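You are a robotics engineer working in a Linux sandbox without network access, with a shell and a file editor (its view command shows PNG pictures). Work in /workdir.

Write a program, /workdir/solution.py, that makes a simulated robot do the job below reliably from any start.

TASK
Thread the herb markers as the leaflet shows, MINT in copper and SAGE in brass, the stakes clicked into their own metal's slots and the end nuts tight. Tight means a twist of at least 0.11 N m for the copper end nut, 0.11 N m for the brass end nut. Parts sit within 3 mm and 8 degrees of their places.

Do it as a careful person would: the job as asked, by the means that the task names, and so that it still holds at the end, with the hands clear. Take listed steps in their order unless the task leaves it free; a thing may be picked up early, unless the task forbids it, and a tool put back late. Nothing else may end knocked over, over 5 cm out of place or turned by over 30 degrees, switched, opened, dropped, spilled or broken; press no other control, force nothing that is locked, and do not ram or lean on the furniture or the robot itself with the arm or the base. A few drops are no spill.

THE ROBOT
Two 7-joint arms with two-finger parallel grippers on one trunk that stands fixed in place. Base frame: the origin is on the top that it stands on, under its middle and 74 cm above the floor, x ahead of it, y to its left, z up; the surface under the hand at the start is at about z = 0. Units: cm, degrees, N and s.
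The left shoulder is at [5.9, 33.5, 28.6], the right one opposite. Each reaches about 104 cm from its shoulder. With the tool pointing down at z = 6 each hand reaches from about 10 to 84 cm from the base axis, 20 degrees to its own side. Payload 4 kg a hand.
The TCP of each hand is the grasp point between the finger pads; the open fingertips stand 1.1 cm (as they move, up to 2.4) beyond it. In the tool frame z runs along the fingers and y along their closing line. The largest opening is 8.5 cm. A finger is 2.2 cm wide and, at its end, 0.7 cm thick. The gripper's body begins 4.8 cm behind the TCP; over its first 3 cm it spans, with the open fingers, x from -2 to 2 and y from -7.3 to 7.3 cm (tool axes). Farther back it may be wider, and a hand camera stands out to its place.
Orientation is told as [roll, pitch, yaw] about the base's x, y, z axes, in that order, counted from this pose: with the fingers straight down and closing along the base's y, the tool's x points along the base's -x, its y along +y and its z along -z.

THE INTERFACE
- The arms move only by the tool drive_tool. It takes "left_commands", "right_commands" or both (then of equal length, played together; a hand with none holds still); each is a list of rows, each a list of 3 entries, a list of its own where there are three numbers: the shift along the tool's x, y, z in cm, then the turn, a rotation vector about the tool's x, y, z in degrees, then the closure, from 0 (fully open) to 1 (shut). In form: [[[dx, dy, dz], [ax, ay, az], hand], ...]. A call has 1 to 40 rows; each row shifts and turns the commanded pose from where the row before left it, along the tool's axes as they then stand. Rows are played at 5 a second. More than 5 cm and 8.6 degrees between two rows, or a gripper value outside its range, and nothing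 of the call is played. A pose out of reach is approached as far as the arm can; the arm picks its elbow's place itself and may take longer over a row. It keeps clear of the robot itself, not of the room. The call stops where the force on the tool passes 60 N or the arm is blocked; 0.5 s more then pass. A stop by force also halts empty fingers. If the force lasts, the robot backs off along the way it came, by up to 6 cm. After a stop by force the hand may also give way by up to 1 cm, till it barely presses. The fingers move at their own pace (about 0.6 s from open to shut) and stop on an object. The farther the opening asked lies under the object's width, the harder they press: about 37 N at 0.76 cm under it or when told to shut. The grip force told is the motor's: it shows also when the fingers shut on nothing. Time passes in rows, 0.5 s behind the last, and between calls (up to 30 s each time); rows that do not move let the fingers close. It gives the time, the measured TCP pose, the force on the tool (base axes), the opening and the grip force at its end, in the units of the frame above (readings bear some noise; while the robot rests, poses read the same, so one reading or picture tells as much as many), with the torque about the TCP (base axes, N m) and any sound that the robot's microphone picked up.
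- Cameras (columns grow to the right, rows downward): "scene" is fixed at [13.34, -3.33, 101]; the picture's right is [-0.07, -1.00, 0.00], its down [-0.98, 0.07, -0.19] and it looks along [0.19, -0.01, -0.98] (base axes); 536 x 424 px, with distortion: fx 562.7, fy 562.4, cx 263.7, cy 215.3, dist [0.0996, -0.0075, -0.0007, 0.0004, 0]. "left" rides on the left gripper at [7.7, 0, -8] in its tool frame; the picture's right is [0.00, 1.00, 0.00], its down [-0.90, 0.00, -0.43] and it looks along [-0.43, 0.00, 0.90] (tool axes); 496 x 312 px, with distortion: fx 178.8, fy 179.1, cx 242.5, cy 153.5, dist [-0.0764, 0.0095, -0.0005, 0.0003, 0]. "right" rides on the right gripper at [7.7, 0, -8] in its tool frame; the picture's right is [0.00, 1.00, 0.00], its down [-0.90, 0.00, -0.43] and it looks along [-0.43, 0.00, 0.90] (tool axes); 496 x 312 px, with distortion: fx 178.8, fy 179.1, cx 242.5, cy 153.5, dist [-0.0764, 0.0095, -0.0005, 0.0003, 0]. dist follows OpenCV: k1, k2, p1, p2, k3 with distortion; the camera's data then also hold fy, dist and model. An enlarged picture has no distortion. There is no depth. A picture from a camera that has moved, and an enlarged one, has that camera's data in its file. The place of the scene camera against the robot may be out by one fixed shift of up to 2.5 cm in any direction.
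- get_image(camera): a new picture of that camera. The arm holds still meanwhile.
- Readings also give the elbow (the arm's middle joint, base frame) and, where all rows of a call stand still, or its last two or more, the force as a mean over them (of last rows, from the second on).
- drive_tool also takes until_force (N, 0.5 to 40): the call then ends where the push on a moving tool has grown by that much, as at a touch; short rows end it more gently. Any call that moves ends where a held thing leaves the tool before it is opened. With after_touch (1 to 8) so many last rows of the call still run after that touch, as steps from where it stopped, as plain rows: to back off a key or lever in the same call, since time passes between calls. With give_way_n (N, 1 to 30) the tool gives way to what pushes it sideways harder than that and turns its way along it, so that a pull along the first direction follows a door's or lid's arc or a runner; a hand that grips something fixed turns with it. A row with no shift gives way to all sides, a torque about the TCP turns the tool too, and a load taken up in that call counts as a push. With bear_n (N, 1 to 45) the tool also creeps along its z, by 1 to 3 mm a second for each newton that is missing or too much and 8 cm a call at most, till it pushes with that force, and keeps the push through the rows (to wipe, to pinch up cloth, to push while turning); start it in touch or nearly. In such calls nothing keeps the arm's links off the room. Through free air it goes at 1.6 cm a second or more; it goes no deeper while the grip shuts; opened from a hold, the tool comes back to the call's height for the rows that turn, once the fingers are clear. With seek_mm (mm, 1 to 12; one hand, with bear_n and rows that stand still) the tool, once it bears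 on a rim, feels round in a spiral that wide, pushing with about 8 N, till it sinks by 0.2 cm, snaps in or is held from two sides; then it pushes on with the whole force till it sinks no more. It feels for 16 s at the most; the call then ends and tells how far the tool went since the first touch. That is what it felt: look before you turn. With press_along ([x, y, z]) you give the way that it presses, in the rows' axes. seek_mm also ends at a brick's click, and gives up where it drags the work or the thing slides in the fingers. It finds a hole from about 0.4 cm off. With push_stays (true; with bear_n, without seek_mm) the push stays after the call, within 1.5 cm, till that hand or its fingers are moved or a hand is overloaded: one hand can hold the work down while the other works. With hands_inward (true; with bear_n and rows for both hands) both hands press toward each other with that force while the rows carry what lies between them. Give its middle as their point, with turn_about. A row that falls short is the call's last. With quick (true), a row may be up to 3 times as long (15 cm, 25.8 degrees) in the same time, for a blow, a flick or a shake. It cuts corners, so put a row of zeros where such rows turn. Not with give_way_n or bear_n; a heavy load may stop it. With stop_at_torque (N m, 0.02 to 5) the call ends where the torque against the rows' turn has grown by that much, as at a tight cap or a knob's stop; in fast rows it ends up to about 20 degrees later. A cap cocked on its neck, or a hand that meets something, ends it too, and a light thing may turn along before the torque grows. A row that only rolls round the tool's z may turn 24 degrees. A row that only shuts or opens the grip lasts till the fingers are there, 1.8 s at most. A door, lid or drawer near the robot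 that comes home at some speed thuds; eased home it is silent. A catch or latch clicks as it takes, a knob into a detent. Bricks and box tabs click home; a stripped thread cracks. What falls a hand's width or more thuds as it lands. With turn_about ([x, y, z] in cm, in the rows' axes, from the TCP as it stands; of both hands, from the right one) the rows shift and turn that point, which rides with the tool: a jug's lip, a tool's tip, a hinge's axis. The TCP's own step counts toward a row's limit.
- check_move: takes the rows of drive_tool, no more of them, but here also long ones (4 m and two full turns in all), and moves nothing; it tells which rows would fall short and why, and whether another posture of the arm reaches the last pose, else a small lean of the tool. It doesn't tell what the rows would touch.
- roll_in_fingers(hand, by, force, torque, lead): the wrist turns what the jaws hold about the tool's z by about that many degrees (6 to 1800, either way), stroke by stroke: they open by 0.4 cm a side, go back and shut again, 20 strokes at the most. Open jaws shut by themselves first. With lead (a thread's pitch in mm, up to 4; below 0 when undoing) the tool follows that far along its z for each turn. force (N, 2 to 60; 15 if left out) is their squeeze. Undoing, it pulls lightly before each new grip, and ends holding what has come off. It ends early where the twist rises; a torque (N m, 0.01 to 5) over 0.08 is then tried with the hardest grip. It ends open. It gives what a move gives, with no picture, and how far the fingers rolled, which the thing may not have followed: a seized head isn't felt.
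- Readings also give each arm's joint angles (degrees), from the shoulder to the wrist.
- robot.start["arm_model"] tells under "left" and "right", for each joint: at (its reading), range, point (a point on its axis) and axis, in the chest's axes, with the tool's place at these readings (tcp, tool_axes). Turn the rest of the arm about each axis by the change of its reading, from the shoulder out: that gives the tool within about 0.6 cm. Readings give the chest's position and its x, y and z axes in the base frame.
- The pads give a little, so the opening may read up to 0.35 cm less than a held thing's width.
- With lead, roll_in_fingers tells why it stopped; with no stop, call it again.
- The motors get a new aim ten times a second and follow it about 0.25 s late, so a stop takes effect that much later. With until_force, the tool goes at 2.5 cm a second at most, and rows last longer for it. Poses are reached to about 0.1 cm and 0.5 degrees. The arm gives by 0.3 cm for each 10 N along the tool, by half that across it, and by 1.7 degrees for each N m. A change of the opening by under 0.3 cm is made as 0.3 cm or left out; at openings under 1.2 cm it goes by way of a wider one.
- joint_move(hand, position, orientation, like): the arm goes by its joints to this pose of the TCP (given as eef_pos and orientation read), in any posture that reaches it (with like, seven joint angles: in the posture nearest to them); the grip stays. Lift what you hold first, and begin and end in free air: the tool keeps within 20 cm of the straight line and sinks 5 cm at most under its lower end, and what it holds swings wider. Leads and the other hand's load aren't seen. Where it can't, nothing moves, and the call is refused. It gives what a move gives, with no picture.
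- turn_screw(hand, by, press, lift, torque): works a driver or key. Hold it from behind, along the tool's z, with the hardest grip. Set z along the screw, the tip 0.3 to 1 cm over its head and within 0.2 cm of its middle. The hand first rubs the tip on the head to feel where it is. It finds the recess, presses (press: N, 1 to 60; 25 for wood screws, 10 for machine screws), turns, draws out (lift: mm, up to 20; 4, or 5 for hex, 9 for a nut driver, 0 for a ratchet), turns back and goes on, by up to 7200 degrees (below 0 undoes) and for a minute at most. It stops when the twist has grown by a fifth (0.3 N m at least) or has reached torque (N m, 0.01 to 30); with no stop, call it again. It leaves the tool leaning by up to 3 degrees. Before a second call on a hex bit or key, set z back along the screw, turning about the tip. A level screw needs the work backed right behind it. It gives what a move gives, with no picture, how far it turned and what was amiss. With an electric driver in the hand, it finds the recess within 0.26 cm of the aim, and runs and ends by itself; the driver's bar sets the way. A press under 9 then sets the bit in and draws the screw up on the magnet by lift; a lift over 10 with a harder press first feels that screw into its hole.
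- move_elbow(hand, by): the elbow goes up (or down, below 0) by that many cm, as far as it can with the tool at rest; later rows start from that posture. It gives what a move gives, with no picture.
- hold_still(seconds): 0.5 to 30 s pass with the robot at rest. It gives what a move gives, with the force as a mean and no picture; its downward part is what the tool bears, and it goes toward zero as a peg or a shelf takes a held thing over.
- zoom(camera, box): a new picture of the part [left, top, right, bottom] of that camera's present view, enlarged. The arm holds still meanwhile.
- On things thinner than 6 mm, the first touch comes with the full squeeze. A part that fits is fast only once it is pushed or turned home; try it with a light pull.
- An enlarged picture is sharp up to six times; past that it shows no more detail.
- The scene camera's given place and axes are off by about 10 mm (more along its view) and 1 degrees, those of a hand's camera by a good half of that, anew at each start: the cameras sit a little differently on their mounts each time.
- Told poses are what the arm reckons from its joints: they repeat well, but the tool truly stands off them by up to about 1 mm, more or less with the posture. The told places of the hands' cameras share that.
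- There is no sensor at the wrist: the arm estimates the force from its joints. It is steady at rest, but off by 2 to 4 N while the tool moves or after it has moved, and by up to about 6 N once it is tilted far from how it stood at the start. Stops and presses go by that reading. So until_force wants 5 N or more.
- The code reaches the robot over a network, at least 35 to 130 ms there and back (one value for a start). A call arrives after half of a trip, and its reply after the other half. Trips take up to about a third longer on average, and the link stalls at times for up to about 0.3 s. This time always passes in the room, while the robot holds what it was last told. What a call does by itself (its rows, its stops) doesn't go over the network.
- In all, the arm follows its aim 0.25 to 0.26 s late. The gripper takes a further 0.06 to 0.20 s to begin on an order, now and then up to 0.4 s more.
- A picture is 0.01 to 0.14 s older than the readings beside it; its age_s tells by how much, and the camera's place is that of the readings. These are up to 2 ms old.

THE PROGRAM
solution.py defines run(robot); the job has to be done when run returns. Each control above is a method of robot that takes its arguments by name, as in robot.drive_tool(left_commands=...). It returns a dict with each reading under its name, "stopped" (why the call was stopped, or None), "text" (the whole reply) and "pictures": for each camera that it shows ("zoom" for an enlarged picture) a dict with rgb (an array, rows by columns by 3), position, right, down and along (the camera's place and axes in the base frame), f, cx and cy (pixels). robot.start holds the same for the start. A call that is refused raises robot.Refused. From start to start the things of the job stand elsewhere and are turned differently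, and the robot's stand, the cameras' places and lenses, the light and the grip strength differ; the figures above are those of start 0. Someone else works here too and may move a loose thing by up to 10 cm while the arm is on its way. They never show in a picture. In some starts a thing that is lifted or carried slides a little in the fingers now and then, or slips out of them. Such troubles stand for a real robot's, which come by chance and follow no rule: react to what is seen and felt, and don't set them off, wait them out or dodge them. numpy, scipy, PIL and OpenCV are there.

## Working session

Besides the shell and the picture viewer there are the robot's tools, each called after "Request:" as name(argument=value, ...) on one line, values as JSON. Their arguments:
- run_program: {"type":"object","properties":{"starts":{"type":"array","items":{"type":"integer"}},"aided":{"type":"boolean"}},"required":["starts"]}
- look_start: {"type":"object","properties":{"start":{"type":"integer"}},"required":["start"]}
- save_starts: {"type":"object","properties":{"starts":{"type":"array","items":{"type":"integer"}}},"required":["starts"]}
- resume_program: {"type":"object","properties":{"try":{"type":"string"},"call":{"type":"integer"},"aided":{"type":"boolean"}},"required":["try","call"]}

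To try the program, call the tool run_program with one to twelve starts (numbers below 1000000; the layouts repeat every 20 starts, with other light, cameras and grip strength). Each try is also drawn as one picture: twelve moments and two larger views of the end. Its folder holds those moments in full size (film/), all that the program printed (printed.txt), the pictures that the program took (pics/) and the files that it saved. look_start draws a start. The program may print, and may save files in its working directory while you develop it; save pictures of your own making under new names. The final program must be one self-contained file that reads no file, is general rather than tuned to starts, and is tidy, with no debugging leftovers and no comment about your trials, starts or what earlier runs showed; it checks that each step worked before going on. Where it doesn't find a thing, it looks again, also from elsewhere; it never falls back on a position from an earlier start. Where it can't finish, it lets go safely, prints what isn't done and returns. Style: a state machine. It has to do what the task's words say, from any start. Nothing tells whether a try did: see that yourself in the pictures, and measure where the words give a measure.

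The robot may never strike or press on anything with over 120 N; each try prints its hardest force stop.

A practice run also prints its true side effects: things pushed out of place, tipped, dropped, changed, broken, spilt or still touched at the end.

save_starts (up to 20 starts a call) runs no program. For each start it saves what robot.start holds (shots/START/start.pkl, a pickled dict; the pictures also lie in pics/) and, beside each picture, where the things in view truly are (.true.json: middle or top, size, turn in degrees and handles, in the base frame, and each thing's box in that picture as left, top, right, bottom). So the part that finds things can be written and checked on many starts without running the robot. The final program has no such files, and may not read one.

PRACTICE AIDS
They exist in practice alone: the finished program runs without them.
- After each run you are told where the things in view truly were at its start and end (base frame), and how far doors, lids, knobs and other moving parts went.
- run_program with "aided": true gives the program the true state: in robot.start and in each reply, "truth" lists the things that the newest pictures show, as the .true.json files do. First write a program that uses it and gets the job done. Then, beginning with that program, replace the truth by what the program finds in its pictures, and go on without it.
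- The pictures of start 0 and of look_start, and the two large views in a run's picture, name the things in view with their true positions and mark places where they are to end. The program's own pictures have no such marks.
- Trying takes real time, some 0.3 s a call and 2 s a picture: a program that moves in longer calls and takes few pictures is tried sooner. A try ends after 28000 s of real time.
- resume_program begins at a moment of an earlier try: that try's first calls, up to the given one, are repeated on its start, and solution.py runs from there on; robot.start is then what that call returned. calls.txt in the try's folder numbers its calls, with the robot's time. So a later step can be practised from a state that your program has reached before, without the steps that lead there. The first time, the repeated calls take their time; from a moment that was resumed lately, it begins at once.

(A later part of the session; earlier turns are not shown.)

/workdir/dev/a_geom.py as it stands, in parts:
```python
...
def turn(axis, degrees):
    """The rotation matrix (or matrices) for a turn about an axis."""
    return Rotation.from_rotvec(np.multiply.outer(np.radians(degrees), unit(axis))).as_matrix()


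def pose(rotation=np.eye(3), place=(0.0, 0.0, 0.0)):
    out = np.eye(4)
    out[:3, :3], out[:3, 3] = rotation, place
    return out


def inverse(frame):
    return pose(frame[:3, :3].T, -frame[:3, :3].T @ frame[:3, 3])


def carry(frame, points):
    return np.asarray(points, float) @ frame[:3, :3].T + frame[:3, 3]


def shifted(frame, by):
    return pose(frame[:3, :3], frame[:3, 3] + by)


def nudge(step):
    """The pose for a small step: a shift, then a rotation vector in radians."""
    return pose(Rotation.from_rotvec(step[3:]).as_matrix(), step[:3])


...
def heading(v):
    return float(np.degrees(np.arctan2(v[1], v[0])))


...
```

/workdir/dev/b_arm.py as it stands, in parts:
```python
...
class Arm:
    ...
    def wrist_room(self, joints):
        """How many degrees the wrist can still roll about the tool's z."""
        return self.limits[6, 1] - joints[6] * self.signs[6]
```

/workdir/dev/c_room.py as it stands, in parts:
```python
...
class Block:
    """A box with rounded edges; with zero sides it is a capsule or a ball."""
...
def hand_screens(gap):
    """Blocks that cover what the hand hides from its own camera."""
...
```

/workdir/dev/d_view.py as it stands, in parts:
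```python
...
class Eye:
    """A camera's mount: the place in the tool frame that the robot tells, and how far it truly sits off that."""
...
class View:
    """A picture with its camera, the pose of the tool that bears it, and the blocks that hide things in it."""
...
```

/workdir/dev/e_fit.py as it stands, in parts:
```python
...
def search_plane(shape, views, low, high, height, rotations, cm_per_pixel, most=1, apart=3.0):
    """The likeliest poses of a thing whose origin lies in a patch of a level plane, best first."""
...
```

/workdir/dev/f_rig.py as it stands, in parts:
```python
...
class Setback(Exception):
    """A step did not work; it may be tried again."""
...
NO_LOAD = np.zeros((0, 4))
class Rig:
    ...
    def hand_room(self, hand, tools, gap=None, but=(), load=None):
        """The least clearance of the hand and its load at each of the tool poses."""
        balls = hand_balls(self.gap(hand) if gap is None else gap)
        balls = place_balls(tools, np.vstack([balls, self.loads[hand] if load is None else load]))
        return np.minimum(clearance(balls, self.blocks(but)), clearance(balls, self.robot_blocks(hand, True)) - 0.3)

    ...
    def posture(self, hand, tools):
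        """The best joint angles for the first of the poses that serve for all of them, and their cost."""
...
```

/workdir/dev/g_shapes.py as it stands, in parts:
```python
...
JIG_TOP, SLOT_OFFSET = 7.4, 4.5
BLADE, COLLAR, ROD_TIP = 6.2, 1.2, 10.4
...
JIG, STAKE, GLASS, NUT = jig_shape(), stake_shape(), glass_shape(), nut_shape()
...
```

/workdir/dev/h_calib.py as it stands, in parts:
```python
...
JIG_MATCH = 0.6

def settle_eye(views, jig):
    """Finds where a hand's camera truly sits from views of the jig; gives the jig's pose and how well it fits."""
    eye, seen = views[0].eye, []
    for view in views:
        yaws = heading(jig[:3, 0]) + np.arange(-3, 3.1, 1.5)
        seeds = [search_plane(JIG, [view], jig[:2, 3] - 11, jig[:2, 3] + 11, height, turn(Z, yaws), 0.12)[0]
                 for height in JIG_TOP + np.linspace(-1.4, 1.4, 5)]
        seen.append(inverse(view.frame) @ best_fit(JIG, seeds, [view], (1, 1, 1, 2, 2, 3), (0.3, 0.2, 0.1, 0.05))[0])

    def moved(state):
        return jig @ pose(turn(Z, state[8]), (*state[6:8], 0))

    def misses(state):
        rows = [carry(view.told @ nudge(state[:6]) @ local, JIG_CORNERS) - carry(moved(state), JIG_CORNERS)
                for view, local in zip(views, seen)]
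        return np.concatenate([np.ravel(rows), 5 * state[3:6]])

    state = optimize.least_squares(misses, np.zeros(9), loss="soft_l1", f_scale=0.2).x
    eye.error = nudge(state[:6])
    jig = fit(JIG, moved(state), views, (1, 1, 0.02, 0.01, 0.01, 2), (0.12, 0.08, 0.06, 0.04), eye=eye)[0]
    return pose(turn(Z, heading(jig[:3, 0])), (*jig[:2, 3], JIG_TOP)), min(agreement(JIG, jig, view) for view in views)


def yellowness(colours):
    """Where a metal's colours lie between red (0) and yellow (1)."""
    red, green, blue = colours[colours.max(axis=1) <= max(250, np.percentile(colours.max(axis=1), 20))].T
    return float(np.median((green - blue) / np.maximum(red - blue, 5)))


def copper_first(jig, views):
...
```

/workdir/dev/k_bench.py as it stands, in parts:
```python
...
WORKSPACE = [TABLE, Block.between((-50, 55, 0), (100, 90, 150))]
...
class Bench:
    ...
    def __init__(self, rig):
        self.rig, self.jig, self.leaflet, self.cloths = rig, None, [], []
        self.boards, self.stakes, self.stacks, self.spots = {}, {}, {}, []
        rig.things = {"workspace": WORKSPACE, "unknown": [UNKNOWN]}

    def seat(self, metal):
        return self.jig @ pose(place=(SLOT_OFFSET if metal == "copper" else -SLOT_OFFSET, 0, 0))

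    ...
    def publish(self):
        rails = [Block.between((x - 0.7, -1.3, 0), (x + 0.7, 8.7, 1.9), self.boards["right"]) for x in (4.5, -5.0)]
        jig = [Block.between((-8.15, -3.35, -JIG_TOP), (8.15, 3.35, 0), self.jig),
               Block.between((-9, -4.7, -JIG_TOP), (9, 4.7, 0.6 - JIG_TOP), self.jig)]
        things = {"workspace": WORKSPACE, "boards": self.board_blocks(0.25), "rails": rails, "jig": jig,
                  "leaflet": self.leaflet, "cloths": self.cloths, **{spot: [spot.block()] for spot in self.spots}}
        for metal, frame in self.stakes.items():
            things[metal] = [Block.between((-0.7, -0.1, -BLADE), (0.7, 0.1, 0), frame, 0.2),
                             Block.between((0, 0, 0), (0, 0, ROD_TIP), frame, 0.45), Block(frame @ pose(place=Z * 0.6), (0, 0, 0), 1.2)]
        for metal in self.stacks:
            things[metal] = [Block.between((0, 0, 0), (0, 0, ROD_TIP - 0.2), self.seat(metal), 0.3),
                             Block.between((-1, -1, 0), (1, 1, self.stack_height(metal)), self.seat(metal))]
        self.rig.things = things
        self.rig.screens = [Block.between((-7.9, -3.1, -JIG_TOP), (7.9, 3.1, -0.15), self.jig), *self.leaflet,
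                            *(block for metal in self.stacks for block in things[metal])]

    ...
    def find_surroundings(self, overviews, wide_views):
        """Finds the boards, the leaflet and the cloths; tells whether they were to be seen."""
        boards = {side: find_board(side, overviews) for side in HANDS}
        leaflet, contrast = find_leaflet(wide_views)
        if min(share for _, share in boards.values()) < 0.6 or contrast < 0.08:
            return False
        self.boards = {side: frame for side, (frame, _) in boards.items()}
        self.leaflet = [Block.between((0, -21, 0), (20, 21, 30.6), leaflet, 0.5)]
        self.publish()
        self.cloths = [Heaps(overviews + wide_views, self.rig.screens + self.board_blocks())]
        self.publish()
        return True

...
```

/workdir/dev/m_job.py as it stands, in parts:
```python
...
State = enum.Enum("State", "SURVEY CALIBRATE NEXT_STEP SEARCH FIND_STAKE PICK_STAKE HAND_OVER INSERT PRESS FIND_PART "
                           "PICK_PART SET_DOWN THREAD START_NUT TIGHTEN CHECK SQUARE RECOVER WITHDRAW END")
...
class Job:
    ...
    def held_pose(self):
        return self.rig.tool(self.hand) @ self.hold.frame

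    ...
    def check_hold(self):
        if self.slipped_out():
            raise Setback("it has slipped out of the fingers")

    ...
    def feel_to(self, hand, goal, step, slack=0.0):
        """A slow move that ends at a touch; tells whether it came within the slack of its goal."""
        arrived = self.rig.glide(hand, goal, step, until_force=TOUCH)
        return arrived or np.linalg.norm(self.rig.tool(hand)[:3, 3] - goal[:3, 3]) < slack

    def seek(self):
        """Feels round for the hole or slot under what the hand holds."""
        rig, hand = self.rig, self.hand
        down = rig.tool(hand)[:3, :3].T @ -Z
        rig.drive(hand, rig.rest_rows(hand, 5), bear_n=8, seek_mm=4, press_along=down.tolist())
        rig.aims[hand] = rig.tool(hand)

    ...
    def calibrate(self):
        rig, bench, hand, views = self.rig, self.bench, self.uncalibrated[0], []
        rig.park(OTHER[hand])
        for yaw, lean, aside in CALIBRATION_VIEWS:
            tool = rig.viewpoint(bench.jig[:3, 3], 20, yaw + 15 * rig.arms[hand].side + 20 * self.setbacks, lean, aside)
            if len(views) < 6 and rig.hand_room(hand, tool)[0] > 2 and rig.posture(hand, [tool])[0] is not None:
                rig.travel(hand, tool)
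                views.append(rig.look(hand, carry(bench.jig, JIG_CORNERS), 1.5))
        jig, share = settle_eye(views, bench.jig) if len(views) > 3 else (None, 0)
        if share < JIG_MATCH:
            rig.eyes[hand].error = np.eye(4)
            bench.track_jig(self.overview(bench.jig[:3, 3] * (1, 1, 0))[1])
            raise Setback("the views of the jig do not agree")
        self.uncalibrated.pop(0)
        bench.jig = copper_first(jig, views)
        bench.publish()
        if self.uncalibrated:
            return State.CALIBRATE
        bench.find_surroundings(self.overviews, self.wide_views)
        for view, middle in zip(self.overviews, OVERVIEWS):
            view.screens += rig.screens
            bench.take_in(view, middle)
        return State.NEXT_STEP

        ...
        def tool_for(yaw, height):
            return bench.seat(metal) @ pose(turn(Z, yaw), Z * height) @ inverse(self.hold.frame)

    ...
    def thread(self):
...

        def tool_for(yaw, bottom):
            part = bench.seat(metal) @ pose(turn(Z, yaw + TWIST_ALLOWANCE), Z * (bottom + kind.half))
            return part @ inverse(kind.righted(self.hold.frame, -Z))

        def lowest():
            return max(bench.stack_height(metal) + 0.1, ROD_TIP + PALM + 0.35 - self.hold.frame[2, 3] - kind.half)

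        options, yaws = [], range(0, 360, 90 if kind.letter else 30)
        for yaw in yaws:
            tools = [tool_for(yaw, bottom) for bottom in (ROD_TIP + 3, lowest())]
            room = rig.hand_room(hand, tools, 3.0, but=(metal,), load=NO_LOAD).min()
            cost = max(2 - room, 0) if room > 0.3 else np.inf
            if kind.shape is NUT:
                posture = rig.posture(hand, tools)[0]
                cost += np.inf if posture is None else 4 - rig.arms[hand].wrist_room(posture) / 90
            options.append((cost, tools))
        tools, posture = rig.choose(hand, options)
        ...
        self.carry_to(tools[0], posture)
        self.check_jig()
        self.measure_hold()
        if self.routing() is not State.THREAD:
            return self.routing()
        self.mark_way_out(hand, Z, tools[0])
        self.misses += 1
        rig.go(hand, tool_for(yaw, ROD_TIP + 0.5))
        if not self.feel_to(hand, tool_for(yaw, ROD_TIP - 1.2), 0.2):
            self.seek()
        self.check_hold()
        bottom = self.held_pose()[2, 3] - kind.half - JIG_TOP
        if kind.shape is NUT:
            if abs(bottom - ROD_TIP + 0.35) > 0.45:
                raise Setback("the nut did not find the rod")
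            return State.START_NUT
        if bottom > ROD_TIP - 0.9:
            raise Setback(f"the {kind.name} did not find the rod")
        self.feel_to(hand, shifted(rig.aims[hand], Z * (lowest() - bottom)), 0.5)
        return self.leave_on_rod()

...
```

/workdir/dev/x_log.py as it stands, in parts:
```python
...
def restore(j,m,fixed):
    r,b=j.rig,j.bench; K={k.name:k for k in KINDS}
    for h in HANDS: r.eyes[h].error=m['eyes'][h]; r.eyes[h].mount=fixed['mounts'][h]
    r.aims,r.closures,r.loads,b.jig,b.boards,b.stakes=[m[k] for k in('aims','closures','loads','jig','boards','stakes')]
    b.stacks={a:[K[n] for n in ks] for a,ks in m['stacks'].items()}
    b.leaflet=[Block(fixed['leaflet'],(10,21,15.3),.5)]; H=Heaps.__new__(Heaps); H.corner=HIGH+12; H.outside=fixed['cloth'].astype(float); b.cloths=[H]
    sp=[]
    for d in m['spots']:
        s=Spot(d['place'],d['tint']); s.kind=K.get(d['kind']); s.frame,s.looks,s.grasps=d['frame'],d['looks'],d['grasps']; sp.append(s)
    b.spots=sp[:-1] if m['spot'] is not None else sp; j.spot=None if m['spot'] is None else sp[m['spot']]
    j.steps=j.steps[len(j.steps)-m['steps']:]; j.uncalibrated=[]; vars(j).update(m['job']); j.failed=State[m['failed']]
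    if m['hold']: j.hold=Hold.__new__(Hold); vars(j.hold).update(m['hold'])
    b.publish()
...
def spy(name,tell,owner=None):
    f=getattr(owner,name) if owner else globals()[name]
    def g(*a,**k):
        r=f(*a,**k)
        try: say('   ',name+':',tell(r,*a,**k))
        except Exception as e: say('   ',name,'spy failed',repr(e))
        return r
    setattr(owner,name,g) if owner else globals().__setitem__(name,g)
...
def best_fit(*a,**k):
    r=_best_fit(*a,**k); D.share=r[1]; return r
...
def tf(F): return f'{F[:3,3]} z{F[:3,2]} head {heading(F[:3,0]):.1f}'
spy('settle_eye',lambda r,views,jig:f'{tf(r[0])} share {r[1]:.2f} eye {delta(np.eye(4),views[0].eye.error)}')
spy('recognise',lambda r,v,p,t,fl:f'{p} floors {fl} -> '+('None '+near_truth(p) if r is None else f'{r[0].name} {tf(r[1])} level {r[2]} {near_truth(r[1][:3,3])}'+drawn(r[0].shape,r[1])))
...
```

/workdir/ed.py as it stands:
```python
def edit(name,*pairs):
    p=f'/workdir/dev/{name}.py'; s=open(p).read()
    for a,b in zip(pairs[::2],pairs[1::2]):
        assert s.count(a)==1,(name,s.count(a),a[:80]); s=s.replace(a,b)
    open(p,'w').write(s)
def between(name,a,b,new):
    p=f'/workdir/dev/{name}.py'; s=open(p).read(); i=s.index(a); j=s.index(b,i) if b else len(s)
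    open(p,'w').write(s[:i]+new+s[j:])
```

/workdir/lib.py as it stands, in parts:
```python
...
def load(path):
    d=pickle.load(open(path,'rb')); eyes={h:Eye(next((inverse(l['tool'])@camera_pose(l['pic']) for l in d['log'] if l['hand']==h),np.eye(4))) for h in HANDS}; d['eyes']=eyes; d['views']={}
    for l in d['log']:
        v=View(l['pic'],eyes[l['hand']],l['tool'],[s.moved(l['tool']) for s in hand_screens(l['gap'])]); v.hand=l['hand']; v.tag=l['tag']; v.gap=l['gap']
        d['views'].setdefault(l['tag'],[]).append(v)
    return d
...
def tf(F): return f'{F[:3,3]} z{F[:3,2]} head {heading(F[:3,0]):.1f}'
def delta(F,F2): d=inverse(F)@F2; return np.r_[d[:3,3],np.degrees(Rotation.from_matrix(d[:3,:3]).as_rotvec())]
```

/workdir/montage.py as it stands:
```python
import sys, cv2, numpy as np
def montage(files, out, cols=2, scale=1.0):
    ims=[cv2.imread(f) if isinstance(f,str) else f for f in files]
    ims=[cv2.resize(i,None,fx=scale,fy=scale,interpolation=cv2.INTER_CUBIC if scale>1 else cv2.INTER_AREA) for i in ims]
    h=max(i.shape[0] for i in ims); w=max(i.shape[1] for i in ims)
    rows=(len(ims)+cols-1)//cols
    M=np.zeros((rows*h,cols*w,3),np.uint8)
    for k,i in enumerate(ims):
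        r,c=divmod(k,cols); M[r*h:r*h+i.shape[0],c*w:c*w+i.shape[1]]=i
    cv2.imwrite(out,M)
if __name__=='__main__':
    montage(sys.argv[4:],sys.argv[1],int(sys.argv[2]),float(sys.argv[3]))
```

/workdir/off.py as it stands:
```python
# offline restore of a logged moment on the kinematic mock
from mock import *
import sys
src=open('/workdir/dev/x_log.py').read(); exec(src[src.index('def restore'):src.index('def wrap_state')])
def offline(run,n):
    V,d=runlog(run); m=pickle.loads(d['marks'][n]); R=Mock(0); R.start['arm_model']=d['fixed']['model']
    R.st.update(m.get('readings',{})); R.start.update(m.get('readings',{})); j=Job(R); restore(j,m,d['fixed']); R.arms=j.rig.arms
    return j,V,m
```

```bash
cd /workdir && cat dev/j_parts.py
```

```text
# ---------------------------------------------------------------- telling the small parts apart

def oval(half_x, half_y, first, last):
    angles = np.radians(np.linspace(first, last, 15))
    return [*zip(half_x * np.cos(angles), half_y * np.sin(angles))]


STROKES = {
    "M": [[(-.45, -.45), (-.42, .45), (0, -.45), (.42, .45), (.45, -.45)]],
    "I": [[(0, -.45), (0, .45)]],
    "N": [[(-.35, -.45), (-.34, .45), (.34, -.45), (.35, .45)]],
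    "T": [[(-.37, .44), (.37, .44)], [(0, .44), (0, -.45)]],
    "S": [[(.31, .3), (.2, .43), (0, .46), (-.21, .41), (-.3, .25), (-.21, .1), (.25, -.04), (.35, -.22), (.26, -.4),
           (0, -.46), (-.24, -.41), (-.35, -.28)]],
    "A": [[(-.41, -.45), (0, .47), (.41, -.45)], [(-.27, -.17), (.27, -.17)]],
    "G": [oval(.41, .45, 40, 320) + [(.42, -.28), (.42, -.05), (.1, -.05)]],
    "E": [[(.33, .44), (-.32, .44), (-.32, -.44), (.36, -.44)], [(-.32, 0), (.3, 0)]],
    "O": [oval(.42, .45, 0, 360)],
    "R": [[(-.38, -.45), (-.38, .44), (.1, .44), (.28, .37), (.33, .2), (.27, .04), (.1, -.04), (-.38, -.04)],
          [(.08, -.04), (.36, -.45)]],
    "hole": [oval(.2, .2, 0, 360), [(-.1, 0), (.1, 0)]],
}
DARK_MARKS = ("I", "N", "A", "O", "hole")
FACE_STEPS = np.linspace(-0.77, 0.77, 18)
FACES = [(X, Z), (Y, Z), (-X, Z), (-Y, Z), (Z, X), (-Z, X)]
FACE_POINTS = np.array([0.9 * out + grid(-FACE_STEPS, FACE_STEPS) @ [up, np.cross(up, out)] for out, up in FACES])
UPENDINGS = [swing(Z, out).round() for out, _ in FACES]


def pattern(mark, blur):
    """A face's brightness at its sample points, with a mean of nought."""
    canvas = np.zeros((201, 201), np.uint8)
    cv2.polylines(canvas, [np.int32(np.round(100 + np.array(line) * (100, -100))) for line in STROKES[mark]], False, 255, 19)
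    ink = sample(cv2.GaussianBlur(np.float32(canvas), (0, 0), 100 * blur), 100 + 100 * grid(FACE_STEPS, FACE_STEPS)[:, ::-1])
    return unit(ink - ink.mean()) * (-1 if mark in DARK_MARKS else 1)


PATTERNS = {mark: pattern(mark, 0.06) for mark in STROKES}
OUTSIDE_HOLE = np.interp(np.linalg.norm(grid(FACE_STEPS, FACE_STEPS), axis=1), (0.3, 0.45), (0.4, 1))


def faces_seen(frame, views):
    """Each view with a face of the cube that it shows, and that face's share of all that is shown."""
    rows = []
    for view, (k, (out, _)) in itertools.product(views, enumerate(FACES)):
        facing = unit(carry(inverse(frame), view.place) - 0.9 * out) @ out
        if facing > 0.17 and view.shows(carry(frame, FACE_POINTS[k, ::5])).mean() > 0.8:
            rows.append((view, k, np.sqrt(facing)))
    return [(view, k, weight / sum(row[2] for row in rows)) for view, k, weight in rows]


def face_misses(frames, faces, letter):
    """For each pose of a lettered cube, what its marks leave unexplained in the colours of its faces."""
    rows = []
    for view, k, weight in faces:
        colours = view.colours(FACE_POINTS[k] @ frames[:, :3, :3].transpose(0, 2, 1) + frames[:, None, :3, 3])
        colours = colours - colours.mean(axis=1, keepdims=True)
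        colours /= np.sqrt((colours ** 2).sum(axis=(1, 2), keepdims=True) + 500)
        mark = PATTERNS[letter if k < 4 else "hole"]
        ink = unit(np.maximum(mark @ colours, 0) + 1e-6)
        heed = np.sqrt(weight / 2) * (1 if k < 4 else OUTSIDE_HOLE[:, None])
        rows.append((heed * (colours - mark[:, None] * ink[:, None])).reshape(len(frames), -1))
    return np.hstack(rows) if rows else np.ones((len(frames), 1))


def align_cube(frame, views, letter, moves, rounds):
    """Moves a cube by the given small moves till its marks lie on the pictures'; gives its pose and match."""
    faces = faces_seen(frame, views)

    def moved(amounts):
        steps, frames = amounts @ moves, np.tile(frame, (len(amounts), 1, 1))
        frames[:, :3, :3] = Rotation.from_rotvec(steps[:, 3:], degrees=True).as_matrix() @ frame[:3, :3]
        frames[:, :3, 3] += steps[:, :3]
        return frames

    for _ in range(rounds):
        misses = face_misses(moved(np.vstack([np.zeros(len(moves)), np.eye(len(moves)), -np.eye(len(moves))])), faces, letter)
        slopes = np.subtract(*np.split(misses[1:], 2)) / 2
        step = np.linalg.solve(slopes @ slopes.T + 2e-4 * np.eye(len(moves)), -slopes @ misses[0])
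        frames = moved(np.outer((0, 0.5, 1, 2, 4), step))
        matches = 1 - (face_misses(frames, faces, letter) ** 2).sum(axis=1)
        frame = frames[matches.argmax()]
        if matches.max() - matches[0] < 3e-4:
            break
    return frame, float(matches.max())


def read_cube(views, seeds, letters, moves):
    """The letter, pose and match of the cube that fits best, starting from poses of its bare outline."""
    found = [(letter, seed @ pose(upending), 0) for seed in seeds for upending in UPENDINGS for letter in letters]
    for keep, rounds in ((len(found), 2), (8, 4), (3, 10)):
        found = sorted(((letter, *align_cube(frame, views, letter, moves, rounds)) for letter, frame, _ in found[:keep]),
                       key=lambda row: -row[2] - 0.01 * row[1][2, 2])
    return found[0]


def tint_of(rgb):
    """A colour as a point whose angle is its hue and whose distance from nought is its strength."""
    red, green, blue = np.log(np.asarray(rgb) + 6)
    return np.array([red - (green + blue) / 2, 0.866 * (green - blue)])


def tint_at(views, point):
    discs = [shrunk(view, point, 0.7, 0.07).rgb for view in views]
    band = np.abs(np.hypot(*(np.indices(discs[0].shape[:2]) - len(discs[0]) // 2)) - 7.5) < 2
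    return tint_of(np.median(np.vstack([disc[band] for disc in discs]), axis=0))


class Kind:
    """A sort of small part. Its frame lies in its middle, with z up its hole."""

    def __init__(self, name, shape, hue, strength, letter=None):
        self.name, self.shape, self.hue, self.strength, self.letter = name, shape, hue, strength, letter
        self.half, self.radius, self.hold = {CUBE: (0.9, 0.9, 0.2), GLASS: (0.6, 0.92, 0.3), NUT: (0.9, 0.84, 0.6)}[shape]
        self.reversible = shape is GLASS or letter in ("I", "N", "O")

    def unlike(self, tint):
        along, across = turn(Z, -self.hue)[:2, :2] @ tint - (self.strength, 0)
        return float(np.hypot(along / (0.08 + 0.22 * self.strength), across / (0.07 + 0.05 * self.strength)))

    def depth(self, up):
        """How far the part reaches below its middle, with the way up given in its own axes."""
        up = np.abs(up)
        if self.letter:
            return self.half * up.sum(axis=-1)
        return self.half * up[..., 2] + self.radius * np.hypot(up[..., 0], up[..., 1])

    def righted(self, frame, up):
        """The frame, turned over if the part looks the same both ways and its z then comes nearer to up."""
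        return frame @ pose(turn(X, 180)) if self.reversible and frame[:3, 2] @ up < 0 else frame


CUBES = {letter: Kind(f"{letter} bead", CUBE, hue, strength, letter) for letter, hue, strength in (
    ("M", 0, 0.73), ("A", 35, 0.93), ("I", 54, 1.0), ("G", 131, 0.53), ("T", 179, 0.84), ("E", 217, 0.75),
    ("S", 271, 0.54), ("N", 323, 0.34), ("O", 0, 0.0), ("R", 217, 0.1))}
GLASS_BEAD = Kind("glass bead", GLASS, 127, 0.26)
NUTS = {"copper": Kind("copper end nut", NUT, 25, 0.7), "brass": Kind("brass end nut", NUT, 50, 0.83)}
KINDS = [*CUBES.values(), GLASS_BEAD, *NUTS.values()]


def tiltings(tilts, step):
    """Rotations that tip z by each of the angles in all directions, about a step apart."""
    return [turn(turn(Z, side) @ X, tilt) for tilt in tilts
            for side in np.linspace(0, 360, max(int(360 * np.sin(np.radians(tilt)) / step), 1), endpoint=False)]


LEVEL_CUBES = list(turn(Z, np.arange(0, 90, 4.5)))
TIPPED_CUBES = [tip @ spin for tip in tiltings((22, 33, 44), 11) for spin in turn(Z, np.arange(0, 90, 10.0))]
LYING_ROUNDS, TIPPED_ROUNDS = tiltings([90], 10), tiltings((25, 35, 45, 60), 10)
FREE_MOVES = np.diag([0.03, 0.03, 0.05, 2, 2, 2])
LEVEL_MOVES = FREE_MOVES[[0, 1, 2, 5]]
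CUBE_MATCH, ROUND_MATCH = 0.78, 0.42


def recognise(views, point, tint, floors):
    """The kind and pose of the part near a point and whether it lies level, or None if there is no such thing.

    Floors are the heights of what it may lie on; where there are several, it may lean from one on to another.
    """
    kinds = sorted(KINDS, key=lambda kind: kind.unlike(tint))[:3]
    small = [shrunk(view, point, 3.0, 0.04) for view in views]

    def seeds(shape, rotations, rise, level, most):
        return [seed for floor in (floors if level else floors[:1]) for seed in search_plane(
            shape, views, point[:2] - 2.8, point[:2] + 2.8, floor + rise, rotations, 0.06, most, 0.2)]

    def cube(level):
        starts = seeds(PLAIN_CUBE, LEVEL_CUBES, 0.85, True, 3) if level else seeds(PLAIN_CUBE, TIPPED_CUBES, 1.2, False, 6)
        letter, frame, match = read_cube(small, starts, [kind.letter for kind in kinds if kind.letter],
                                         LEVEL_MOVES if level else FREE_MOVES)
        return match - CUBE_MATCH - 0.03 * (not level), CUBES[letter], frame, level

    def round_part(level):
        kind, lean = next(kind for kind in kinds if not kind.letter), 0.01 if level else 8
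        starts = (seeds(kind.shape, [np.eye(3)], kind.half, True, 2) + seeds(kind.shape, LYING_ROUNDS, kind.radius, True, 2)
                  if level else seeds(kind.shape, TIPPED_ROUNDS, kind.half + 0.35, False, 4))
        frame, match = best_fit(kind.shape, starts, views, (0.3, 0.3, 0.15, lean, lean, 8), (0.1, 0.07, 0.05, 0.04), np.eye(3))
        kind = min((other for other in KINDS if other.shape is kind.shape),
                   key=lambda other: other.unlike(tint_at(views, frame[:3, 3])))
        return match - ROUND_MATCH - 0.1 * (not level), kind, frame, level

    for reader in [cube] + [round_part] * any(not kind.letter for kind in kinds):
        found = reader(True)
        if len(floors) > 1 or found[0] < 0.05:
            found = max(found, reader(False), key=lambda row: row[0])
        if found[0] > 0 and found[1].unlike(tint_at(views, found[2][:3, 3])) < 3.5:
            return found[1:]
    return None


def follow(kind, frame, view):
    """The part's pose, if the view shows it close to a pose and at the same height."""
    shifts, turns = np.arange(-0.5, 0.51, 0.05), np.arange(-6, 7, 3) if kind.letter else [0]
    found = search_steps(kind.shape, [frame], view, grid(shifts, shifts, [0], [0], [0], turns), pose(place=frame[:3, 3]))
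    found, share = fit(kind.shape, found, [view], (0.1, 0.1, 0.02, 0.01, 0.01, 3), (0.08, 0.05, 0.04), np.eye(3))
    return found if share > 0.35 and kind.unlike(tint_at([view], found[:3, 3])) < 6 else None


def in_fingers(kind, frame, view, leeway):
    """The pose of a held part. Unless it seems to have shifted by over the leeway, it is taken not to have slid."""
    axes = view.tool[:3, :3]
    steady, steady_share = fit(kind.shape, frame, [view], (0.2, 0.04, 0.01, 0.01, 0.01, 0.01), (0.15, 0.1, 0.06, 0.04, 0.03), axes)
    steps = grid(np.arange(-0.96, 1, 0.04), [0], np.arange(-0.9, 1, 0.1), [0], np.arange(-30, 33, 5), [0])
    seed = search_steps(kind.shape, [frame], view, steps, pose(axes, frame[:3, 3]), 2.6, 0.03)
    sight = unit(seed[:3, 3] - view.place)
    slid, share = best_fit(kind.shape, [shifted(seed, far * sight) for far in (-0.6, -0.3, 0, 0.3, 0.6)], [view],
                           (0.2, 0.04, 0.2, 0.5, 3, 0.5), (0.06, 0.04, 0.03), axes)
    if max(share, steady_share) < 0.35:
        return None
    still = np.linalg.norm((steady - frame)[:3, 3]) < leeway
    alike = np.linalg.norm(np.cross((slid - steady)[:3, 3], sight)) < 0.08 and turn_between(slid, steady) < 8
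    return steady if (still and alike) or steady_share > share - (0.1 if still else -0.02) else slid


# ---------------------------------------------------------------- the stakes

LYING = np.column_stack([Y, Z, X])
STAKE_SKIN = np.vstack([grid((-0.3, 0.3), [0], np.linspace(-5.5, -0.6, 12)), grid((-0.5, 0.5), [0], (0.3, 0.6, 0.9)),
                        grid([0], [0], np.linspace(2, 9, 12))])
STAKE_ENDS = np.outer((-BLADE, ROD_TIP), Z)


def metal_of(frame, views):
    return "copper" if yellowness(np.vstack([view.colours(carry(frame, STAKE_SKIN)) for view in views])) < 0.5 else "brass"


def stakes_in(view, low, high):
    """The poses of the stakes that lie in a view, by their metals."""
    found = [fit(STAKE, seed, [view], (0.5, 0.5, 0.5, 0.01, 0.01, 3), (0.3, 0.2, 0.2), np.eye(3)) for height in (2.8, 1.2)
             for seed in search_plane(STAKE, [view], low, high, height, turn(Z, np.arange(0, 360, 3)) @ LYING, 0.17, 6, 2.5)]
    return {metal_of(frame, [view]): frame for frame, share in sorted(found, key=lambda pair: pair[1])
            if share * view.shows(carry(frame, STAKE_SKIN)).mean() > 0.7}


def locate_stake(metal, guess, views):
    """The exact pose of a lying stake from close views, or None."""
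    rotations = turn(Z, heading(guess[:3, 2]) + np.arange(-6, 6.1, 1.5)) @ LYING
    found = [fit(STAKE, seed, views, (0.5, 1, 0.5, 6, 3, 10), (0.3, 0.2, 0.1, 0.05)) for height in (2.8, 1.7, 0.9)
             for seed in search_plane(STAKE, views, guess[:2, 3] - 11, guess[:2, 3] + 11, height, rotations, 0.1, 2)]
    found = [(frame, share) for frame, share in found if share > 0.45 and metal_of(frame, views) == metal]
    return max(found, key=lambda pair: pair[1])[0] if found else None


def offered_stake(frame, giver_view, taker_view):
    """The pose of a stake that is held by its collar, as both hands' cameras see it, or None."""
    collar, axes = carry(frame, Z * COLLAR / 2), giver_view.tool[:3, :3]
    shifts = np.arange(-0.8, 0.81, 0.1)
    steps = grid(shifts, [0], shifts, [0], np.arange(-20, 20.1, 0.5), [0])
    seed = search_steps(STAKE, [frame], taker_view, steps, pose(axes, collar), 8.0, 0.06)
    found, share = best_fit(STAKE, [frame, seed], [giver_view, taker_view], (0.3, 0.3, 0.3, 4, 4, 4), (0.2, 0.1, 0.06, 0.04),
                            about=collar)
    return found if share > 0.35 else None


def hanging_stake(frame, view):
    """The pose of a stake that is held by its rod, or None. It may have slid along the rod and swung between the pads."""
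    steps = grid([0], [0], np.arange(-0.6, 1.6, 0.1), [0], np.arange(-15, 15.1, 0.25), [0])
    pads = view.tool @ pose(place=0.5 * Z)
    seed = search_steps(STAKE, [frame], view, steps, pads, 4.5)
    found, share = best_fit(STAKE, [frame, seed], [view], (0.001, 0.02, 0.1, 0.5, 3, 8), (0.06, 0.04, 0.03, 0.02),
                            pads[:3, :3], pads[:3, 3])
    return found if share > 0.35 else None


def on_axis(kind, frame, view):
    """The pose of a part on its rod, or of a stake (no kind) in its slot, if the view shows it at or just above a pose."""
    shape, turns = (kind.shape, np.arange(-45, 45, 3) if kind.letter else [0]) if kind else (STAKE, [0])
    shifts = (-0.05, 0, 0.05)
    seed = search_steps(shape, [frame], view, grid(shifts, shifts, np.arange(-0.1, 0.8, 0.1), [0], [0], turns), frame)
    found, share = best_fit(shape, [seed, frame], [view], (0.03, 0.03, 0.1, 0.5, 0.5, 3), (0.08, 0.05, 0.04))
    coloured = kind is None or kind.unlike(tint_at([view], found[:3, 3])) < 6
    return found if share > 0.35 and coloured else None
```

```bash
cd /workdir && cat dev/b_arm.py; cat ed.py; cat > t39.py <<'E'
from off import *
j,V,m=offline('019_start4',479); rig,bench,hand=j.rig,j.bench,j.hand; metal,kind=j.step
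for yaw in range(0,360,30):
    tools=[bench.seat(metal)@pose(turn(Z,yaw),Z*(b+kind.half))@inverse(j.hold.frame) for b in (ROD_TIP+3,ROD_TIP)]
    p,c=rig.posture(hand,tools); print(yaw,round(rig.hand_room(hand,tools,3.,but=(metal,),load=NO_LOAD).min(),1),p,round(c,1),p is not None and rig.arms[hand].wrist_room(p))
E
python3 t39.py
```

```text
# ---------------------------------------------------------------- the arms' kinematics

class Arm:
    """An arm as a chain of turns about z, y, z, y, z, y, z from its stretched-up posture."""

    def __init__(self, model, chest):
        points, axes = carry(chest, model["point"]), unit(model["axis"]) @ chest[:3, :3].T
        points = np.vstack([points, carry(chest, model["tcp"])])
        for i, reading in enumerate(model["at"]):
            undo = turn(axes[i], -reading)
            points[i + 1:] = (points[i + 1:] - points[i]) @ undo.T + points[i]
            axes[i + 1:] = axes[i + 1:] @ undo.T
        self.signs = np.sign(axes.sum(axis=1))
        self.limits = np.array(model["range"], float)
        self.shoulder = np.array([points[0, 0], points[0, 1], points[1, 2]])
        self.links = np.diff(points[[1, 3, 5, 7], 2])
        self.offsets = np.diff(points[[0, 2, 4], 1])
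        self.side = np.sign(self.shoulder[1])

    def forward(self, joints):
        """Elbows, wrists and tool poses for rows of joint angles."""
        a = np.atleast_2d(joints) * self.signs
        base = turn(Z, a[:, 0])
        upper = base @ turn(Y, a[:, 1]) @ turn(Z, a[:, 2])
        lower = upper @ turn(Y, a[:, 3])
        hand = lower @ turn(Z, a[:, 4]) @ turn(Y, a[:, 5]) @ turn(Z, a[:, 6] + 180)
        elbows = self.shoulder + self.offsets[0] * base[:, :, 1] + self.links[0] * upper[:, :, 2]
        wrists = elbows + self.offsets[1] * upper[:, :, 1] + self.links[1] * lower[:, :, 2]
        tools = np.tile(np.eye(4), (len(a), 1, 1))
        tools[:, :3, :3], tools[:, :3, 3] = hand, wrists + self.links[2] * hand[:, :, 2]
        return elbows, wrists, tools

    def postures(self, tool, swivels):
        """Joint angles for a tool pose, one row for each outward swivel of the elbow."""
        first, second, last = self.links
        swivels = -self.side * np.radians(swivels)[:, None]
        wrist = reach = np.tile(tool[:3, 3] - last * tool[:3, 2] - self.shoulder, (len(swivels), 1))
        for _ in range(2):
            far, line = np.linalg.norm(reach, axis=1, keepdims=True), unit(reach)
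            along = np.clip((far ** 2 + first ** 2 - second ** 2) / (2 * far * first), -1, 1)
            up = unit(Z - line * line[:, 2:])
            out = np.cos(swivels) * up + np.sin(swivels) * np.cross(line, up)
            upper_z, hinge = along * line + np.sqrt(1 - along ** 2) * out, np.cross(out, line)
            reach = wrist - self.offsets[0] * unit(np.cross(Z, upper_z)) - self.offsets[1] * hinge
        bend = np.degrees(np.arccos(np.clip((far ** 2 - first ** 2 - second ** 2) / (2 * first * second), -1, 1)))
        upper = np.stack([np.cross(hinge, upper_z), hinge, upper_z], axis=-1)
        hand = (upper @ turn(Y, bend[:, 0])).transpose(0, 2, 1) @ tool[:3, :3] @ turn(Z, 180)
        return np.hstack([self.zyz(upper), bend, self.zyz(hand)]) * self.signs

    @staticmethod
    def zyz(m):
        return np.degrees(np.stack([np.arctan2(m[:, 1, 2], m[:, 0, 2]), np.arccos(np.clip(m[:, 2, 2], -1, 1)),
                                    np.arctan2(m[:, 2, 1], -m[:, 2, 0])], axis=-1))

    def slack(self, joints):
        """How many degrees each joint has to spare."""
        return np.minimum(joints - self.limits[:, 0], self.limits[:, 1] - joints)

    def wrist_room(self, joints):
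        """How many degrees the wrist can still roll about the tool's z."""
        return self.limits[6, 1] - joints[6] * self.signs[6]
def edit(name,*pairs):
    p=f'/workdir/dev/{name}.py'; s=open(p).read()
    for a,b in zip(pairs[::2],pairs[1::2]):
        assert s.count(a)==1,(name,s.count(a),a[:80]); s=s.replace(a,b)
    open(p,'w').write(s)
def between(name,a,b,new):
    p=f'/workdir/dev/{name}.py'; s=open(p).read(); i=s.index(a); j=s.index(b,i) if b else len(s)
    open(p,'w').write(s[:i]+new+s[j:])
0 7.2 [ -8.06  19.4  -57.42 107.23  18.27  63.24 -72.32] 0.2 102.6827332098383
30 6.2 [-14.82  25.76 -71.05 107.01  26.62  66.52 -51.64] 0.2 123.36109269663669
60 5.7 [-14.69  25.76 -71.05 107.01  26.62  66.52 -21.77] 0.2 153.2312131958241
90 5.8 [-14.67  25.73 -71.13 107.07  26.62  66.5    8.11] 0.2 183.1063401730625
120 5.5 [-14.76  25.69 -71.29 107.18  26.61  66.48  38.02] 0.2 213.01979387291124
150 5.9 [-14.94  25.64 -71.47 107.31  26.59  66.45  68.  ] 0.3 242.99502739681418
180 6.9 [-15.17  25.6  -71.62 107.42  26.58  66.42  98.04] 0.4 273.039083335943
210 5.9 [-15.37  25.58 -71.71 107.48  26.57  66.41 128.14] 0.5 303.1402991960587
240 5.6 [-18.65  39.17 -89.31 107.42  40.58  76.16 141.92] 0.9 316.9241632772845
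270 5.9 [  36.49   10.5    -0.    109.01   -0.     60.49 -142.53] 1.0 32.46967793736607
300 5.7 [  -8.53   19.29  -57.81  107.46   18.26   63.19 -132.28] 0.4 42.72389836803097
330 6.2 [  -8.31   19.35  -57.6   107.34   18.26   63.22 -102.26] 0.3 72.73661466047335
```

```bash
cd /workdir && cat > e1.py <<'E'
from ed import *
between('h_calib','def settle_eye','def yellowness','''def settle_eye(views, jig):
    """Finds where a hand's camera truly sits from views of the jig; gives the jig's pose, or None if they disagree."""
    seen = []
    for view in views:
        yaws = heading(jig[:3, 0]) + np.arange(-3, 3.1, 1.5)
        seeds = [search_plane(JIG, [view], jig[:2, 3] - 11, jig[:2, 3] + 11, height, turn(Z, yaws), 0.12)[0]
                 for height in JIG_TOP + np.linspace(-1.4, 1.4, 5)]
        frame, share = best_fit(JIG, seeds, [view], (1, 1, 1, 2, 2, 3), (0.3, 0.2, 0.1, 0.05))
        if share > JIG_MATCH:
            seen.append((view.told, inverse(view.frame) @ frame))

    def moved(state):
        return jig @ pose(turn(Z, state[8]), (*state[6:8], 0))

    def misses(state):
        offs = np.array([inverse(moved(state)) @ told @ nudge(state[:6]) @ local for told, local in seen])
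        turns = Rotation.from_matrix(offs[:, :3, :3]).as_rotvec(degrees=True) - (*state[9:], 0)
        return np.concatenate([offs[:, :3, 3].ravel() / 0.06, turns.ravel() / 0.3, state[9:] / 0.3])

    if len(seen) < 4:
        return None
    found = optimize.least_squares(misses, np.zeros(11), loss="soft_l1", f_scale=2.0)
    if np.sqrt(np.mean(found.fun ** 2)) > 3:
        return None
    views[0].eye.error = nudge(found.x[:6])
    return moved(found.x)


''')
edit('m_job','''        jig, share = settle_eye(views, bench.jig) if len(views) > 3 else (None, 0)
        if share < JIG_MATCH:
            rig.eyes[hand].error = np.eye(4)
''','''        jig = settle_eye(views, bench.jig)
        if jig is None:
''',
'''        if not self.feel_to(hand, tool_for(yaw, ROD_TIP - 1.2), 0.2):
            self.seek()
        self.check_hold()
        bottom = self.held_pose()[2, 3] - kind.half - JIG_TOP
        if kind.shape is NUT:
            if abs(bottom - ROD_TIP + 0.35) > 0.45:
                raise Setback("the nut did not find the rod")
            return State.START_NUT
        if bottom > ROD_TIP - 0.9:
            raise Setback(f"the {kind.name} did not find the rod")
        self.feel_to(hand, shifted(rig.aims[hand], Z * (lowest() - bottom)), 0.5)
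''','''        self.feel_to(hand, tool_for(yaw, ROD_TIP - 1.2), 0.2)
        least, most = (0.2, 0.8) if kind.shape is NUT else (0.9, np.inf)
        if sunk() < least:
            self.seek()
        self.check_hold()
        if not least <= sunk() <= most:
            raise Setback(f"the {kind.name} did not find the rod")
        if kind.shape is NUT:
            return State.START_NUT
        self.feel_to(hand, shifted(rig.aims[hand], Z * (lowest() - ROD_TIP + sunk())), 0.5)
''',
'''        options, yaws = [], range(0, 360, 90 if kind.letter else 30)
''','''        def sunk():
            return JIG_TOP + ROD_TIP + kind.half - self.held_pose()[2, 3]

        options, yaws = [], range(0, 360, 90 if kind.letter else 30)
''')
edit('k_bench','''        things = {"workspace": WORKSPACE, "boards"''','''        things = {"workspace": WORKSPACE + self.back_wall, "boards"''',
'''"rails": rails, "jig": jig,
                  "leaflet"''','''"rails": rails,
                  "jig": jig, "leaflet"''',
'''self.rig, self.jig, self.leaflet, self.cloths = rig, None, [], []''','''self.rig, self.jig, self.leaflet, self.back_wall, self.cloths = rig, None, [], [], []''',
'''leaflet, 0.5)]
''','''leaflet, 0.5)]
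        self.back_wall = [Block.between((leaflet[0, 3] + 18, -150, 0), (150, 150, 150))]
''')
edit('x_log',"spy('settle_eye',lambda r,views,jig:f'{tf(r[0])} share {r[1]:.2f} eye {delta(np.eye(4),views[0].eye.error)}')","spy('settle_eye',lambda r,views,jig:'None' if r is None else f'{tf(r)} eye {delta(np.eye(4),views[0].eye.error)}')",
"b.leaflet=[Block(fixed['leaflet'],(10,21,15.3),.5)];","b.leaflet=[Block(fixed['leaflet'],(10,21,15.3),.5)]; b.back_wall=[Block.between((carry(fixed['leaflet'],(-10,0,-15.3))[0]+18,-150,0),(150,150,150))];")
E
python3 e1.py; cat > t40.py <<'E'
from lib import *
for run in ('019_start6','019_start4','017_start0','017_start3'):
    d=pickle.load(open(f'runs/{run}/log.pkl','rb')); ls=[l for l in d['log'] if l['tag'].endswith('calibrate') and l['tool'][2,3]<25][:30]
    t=[t for t in ls[0]['truth'] if 'jig' in t['name']][0]; jig=pose(turn(Z,t['yaw']+1),(t['centre'][0]+1,t['centre'][1],7.4)); print(run,t['centre'],t['yaw'])
    for i in range(0,len(ls)-5,6):
        e=Eye(ls[i]['mount']); vs=[View(l['pic'],e,l['tool'],[s.moved(l['tool']) for s in hand_screens(l['gap'])]) for l in ls[i:i+6]]
        J=settle_eye(vs,jig); print(' ',ls[i]['hand'],tf(J),delta(np.eye(4),e.error),'old',delta(np.eye(4),[l for l in d['log'] if l['hand']==ls[i]['hand']][-1]['eye']))
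    del d
E
python3 t40.py
```

```text
019_start6 [35.1, -7.4, 3.7] -97.0
  left [35.12 -7.39  7.4 ] z[0. 0. 1.] head -97.5 [ 0.05  0.35 -0.5   0.3  -0.4  -0.24] old [0. 0. 0. 0. 0. 0.]
  right [35.06 -7.39  7.4 ] z[0. 0. 1.] head -97.3 [ 0.02 -0.78 -0.19  0.47 -0.17 -0.42] old [0. 0. 0. 0. 0. 0.]
  right [35.07 -7.39  7.4 ] z[0. 0. 1.] head -97.5 [ 0.05 -0.8  -0.17  0.38 -0.26 -0.22] old [0. 0. 0. 0. 0. 0.]
  right [35.1  -7.37  7.4 ] z[0. 0. 1.] head -97.5 [ 0.04 -0.83 -0.16  0.37 -0.26 -0.32] old [0. 0. 0. 0. 0. 0.]
  right [35.06 -7.4   7.4 ] z[0. 0. 1.] head -97.2 [ 0.   -0.77 -0.18  0.59 -0.19 -0.46] old [0. 0. 0. 0. 0. 0.]
019_start4 [29.8, -10.8, 3.7] 164.0
  left [ 29.79 -10.71   7.4 ] z[0. 0. 1.] head 164.4 [ 0.17  0.8  -0.13 -0.17  0.19  0.36] old [ 0.23  0.78 -0.19 -0.22 -0.01  0.54]
  right [ 29.84 -10.69   7.4 ] z[0. 0. 1.] head 164.2 [ 0.57 -0.39  0.34 -0.02  0.49 -0.14] old [ 0.55 -0.42  0.27 -0.12  0.47  0.11]
017_start0 [38.7, -6.2, 3.7] 1.0
  left [38.74 -6.18  7.4 ] z[0. 0. 1.] head 0.9 [ 0.46  0.17 -1.24 -0.13 -0.13  0.28] old [0. 0. 0. 0. 0. 0.]
  left [38.74 -6.21  7.4 ] z[0. 0. 1.] head 1.0 [ 0.47  0.17 -1.24 -0.16 -0.09  0.18] old [0. 0. 0. 0. 0. 0.]
  left [38.75 -6.18  7.4 ] z[0. 0. 1.] head 0.9 [ 0.48  0.15 -1.23 -0.17 -0.11  0.19] old [0. 0. 0. 0. 0. 0.]
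  left [38.74 -6.2   7.4 ] z[0. 0. 1.] head 1.0 [ 0.46  0.17 -1.24 -0.14 -0.06  0.18] old [0. 0. 0. 0. 0. 0.]
  right [38.81 -6.21  7.4 ] z[0. 0. 1.] head 0.6 [-0.    0.2  -0.35  0.09 -0.31  0.24] old [ 0.02  0.11 -0.42 -0.19 -0.39  0.31]
017_start3 [30.3, 0.3, 3.7] 54.0
  left [30.29  0.32  7.4 ] z[0. 0. 1.] head 53.5 [-0.21  0.56  0.16  0.41 -0.15  0.25] old [-0.25  0.6   0.18  0.5  -0.07  0.16]
  right [30.27  0.35  7.4 ] z[0. 0. 1.] head 53.5 [ 0.3   0.88 -0.14 -0.16 -0.44  0.4 ] old [ 0.32  0.93 -0.12 -0.01 -0.45  0.33]
```

```bash
cd /workdir && ls runs/019_start4/pics | head -12; ls runs/019_start4/pics | wc -l; head -8 runs/019_start4/calls.txt | cut -c1-150; du -sh runs; df -h /workdir | tail -1
```

```text
000_left.json
000_left.png
000_right.json
000_right.png
000_scene.json
000_scene.png
004_zoom.json
004_zoom.png
005_left.json
005_left.png
010_zoom.json
010_zoom.png
338
1 6.1 s joint_move
2 10.6 s joint_move
3 10.8 s zoom
4 10.9 s get_image
5 13.1 s joint_move
6 27.1 s joint_move
7 57.3 s zoom
8 87.5 s get_image
894M	runs
/dev/vda        252G  2.5G   79G   4% /
```

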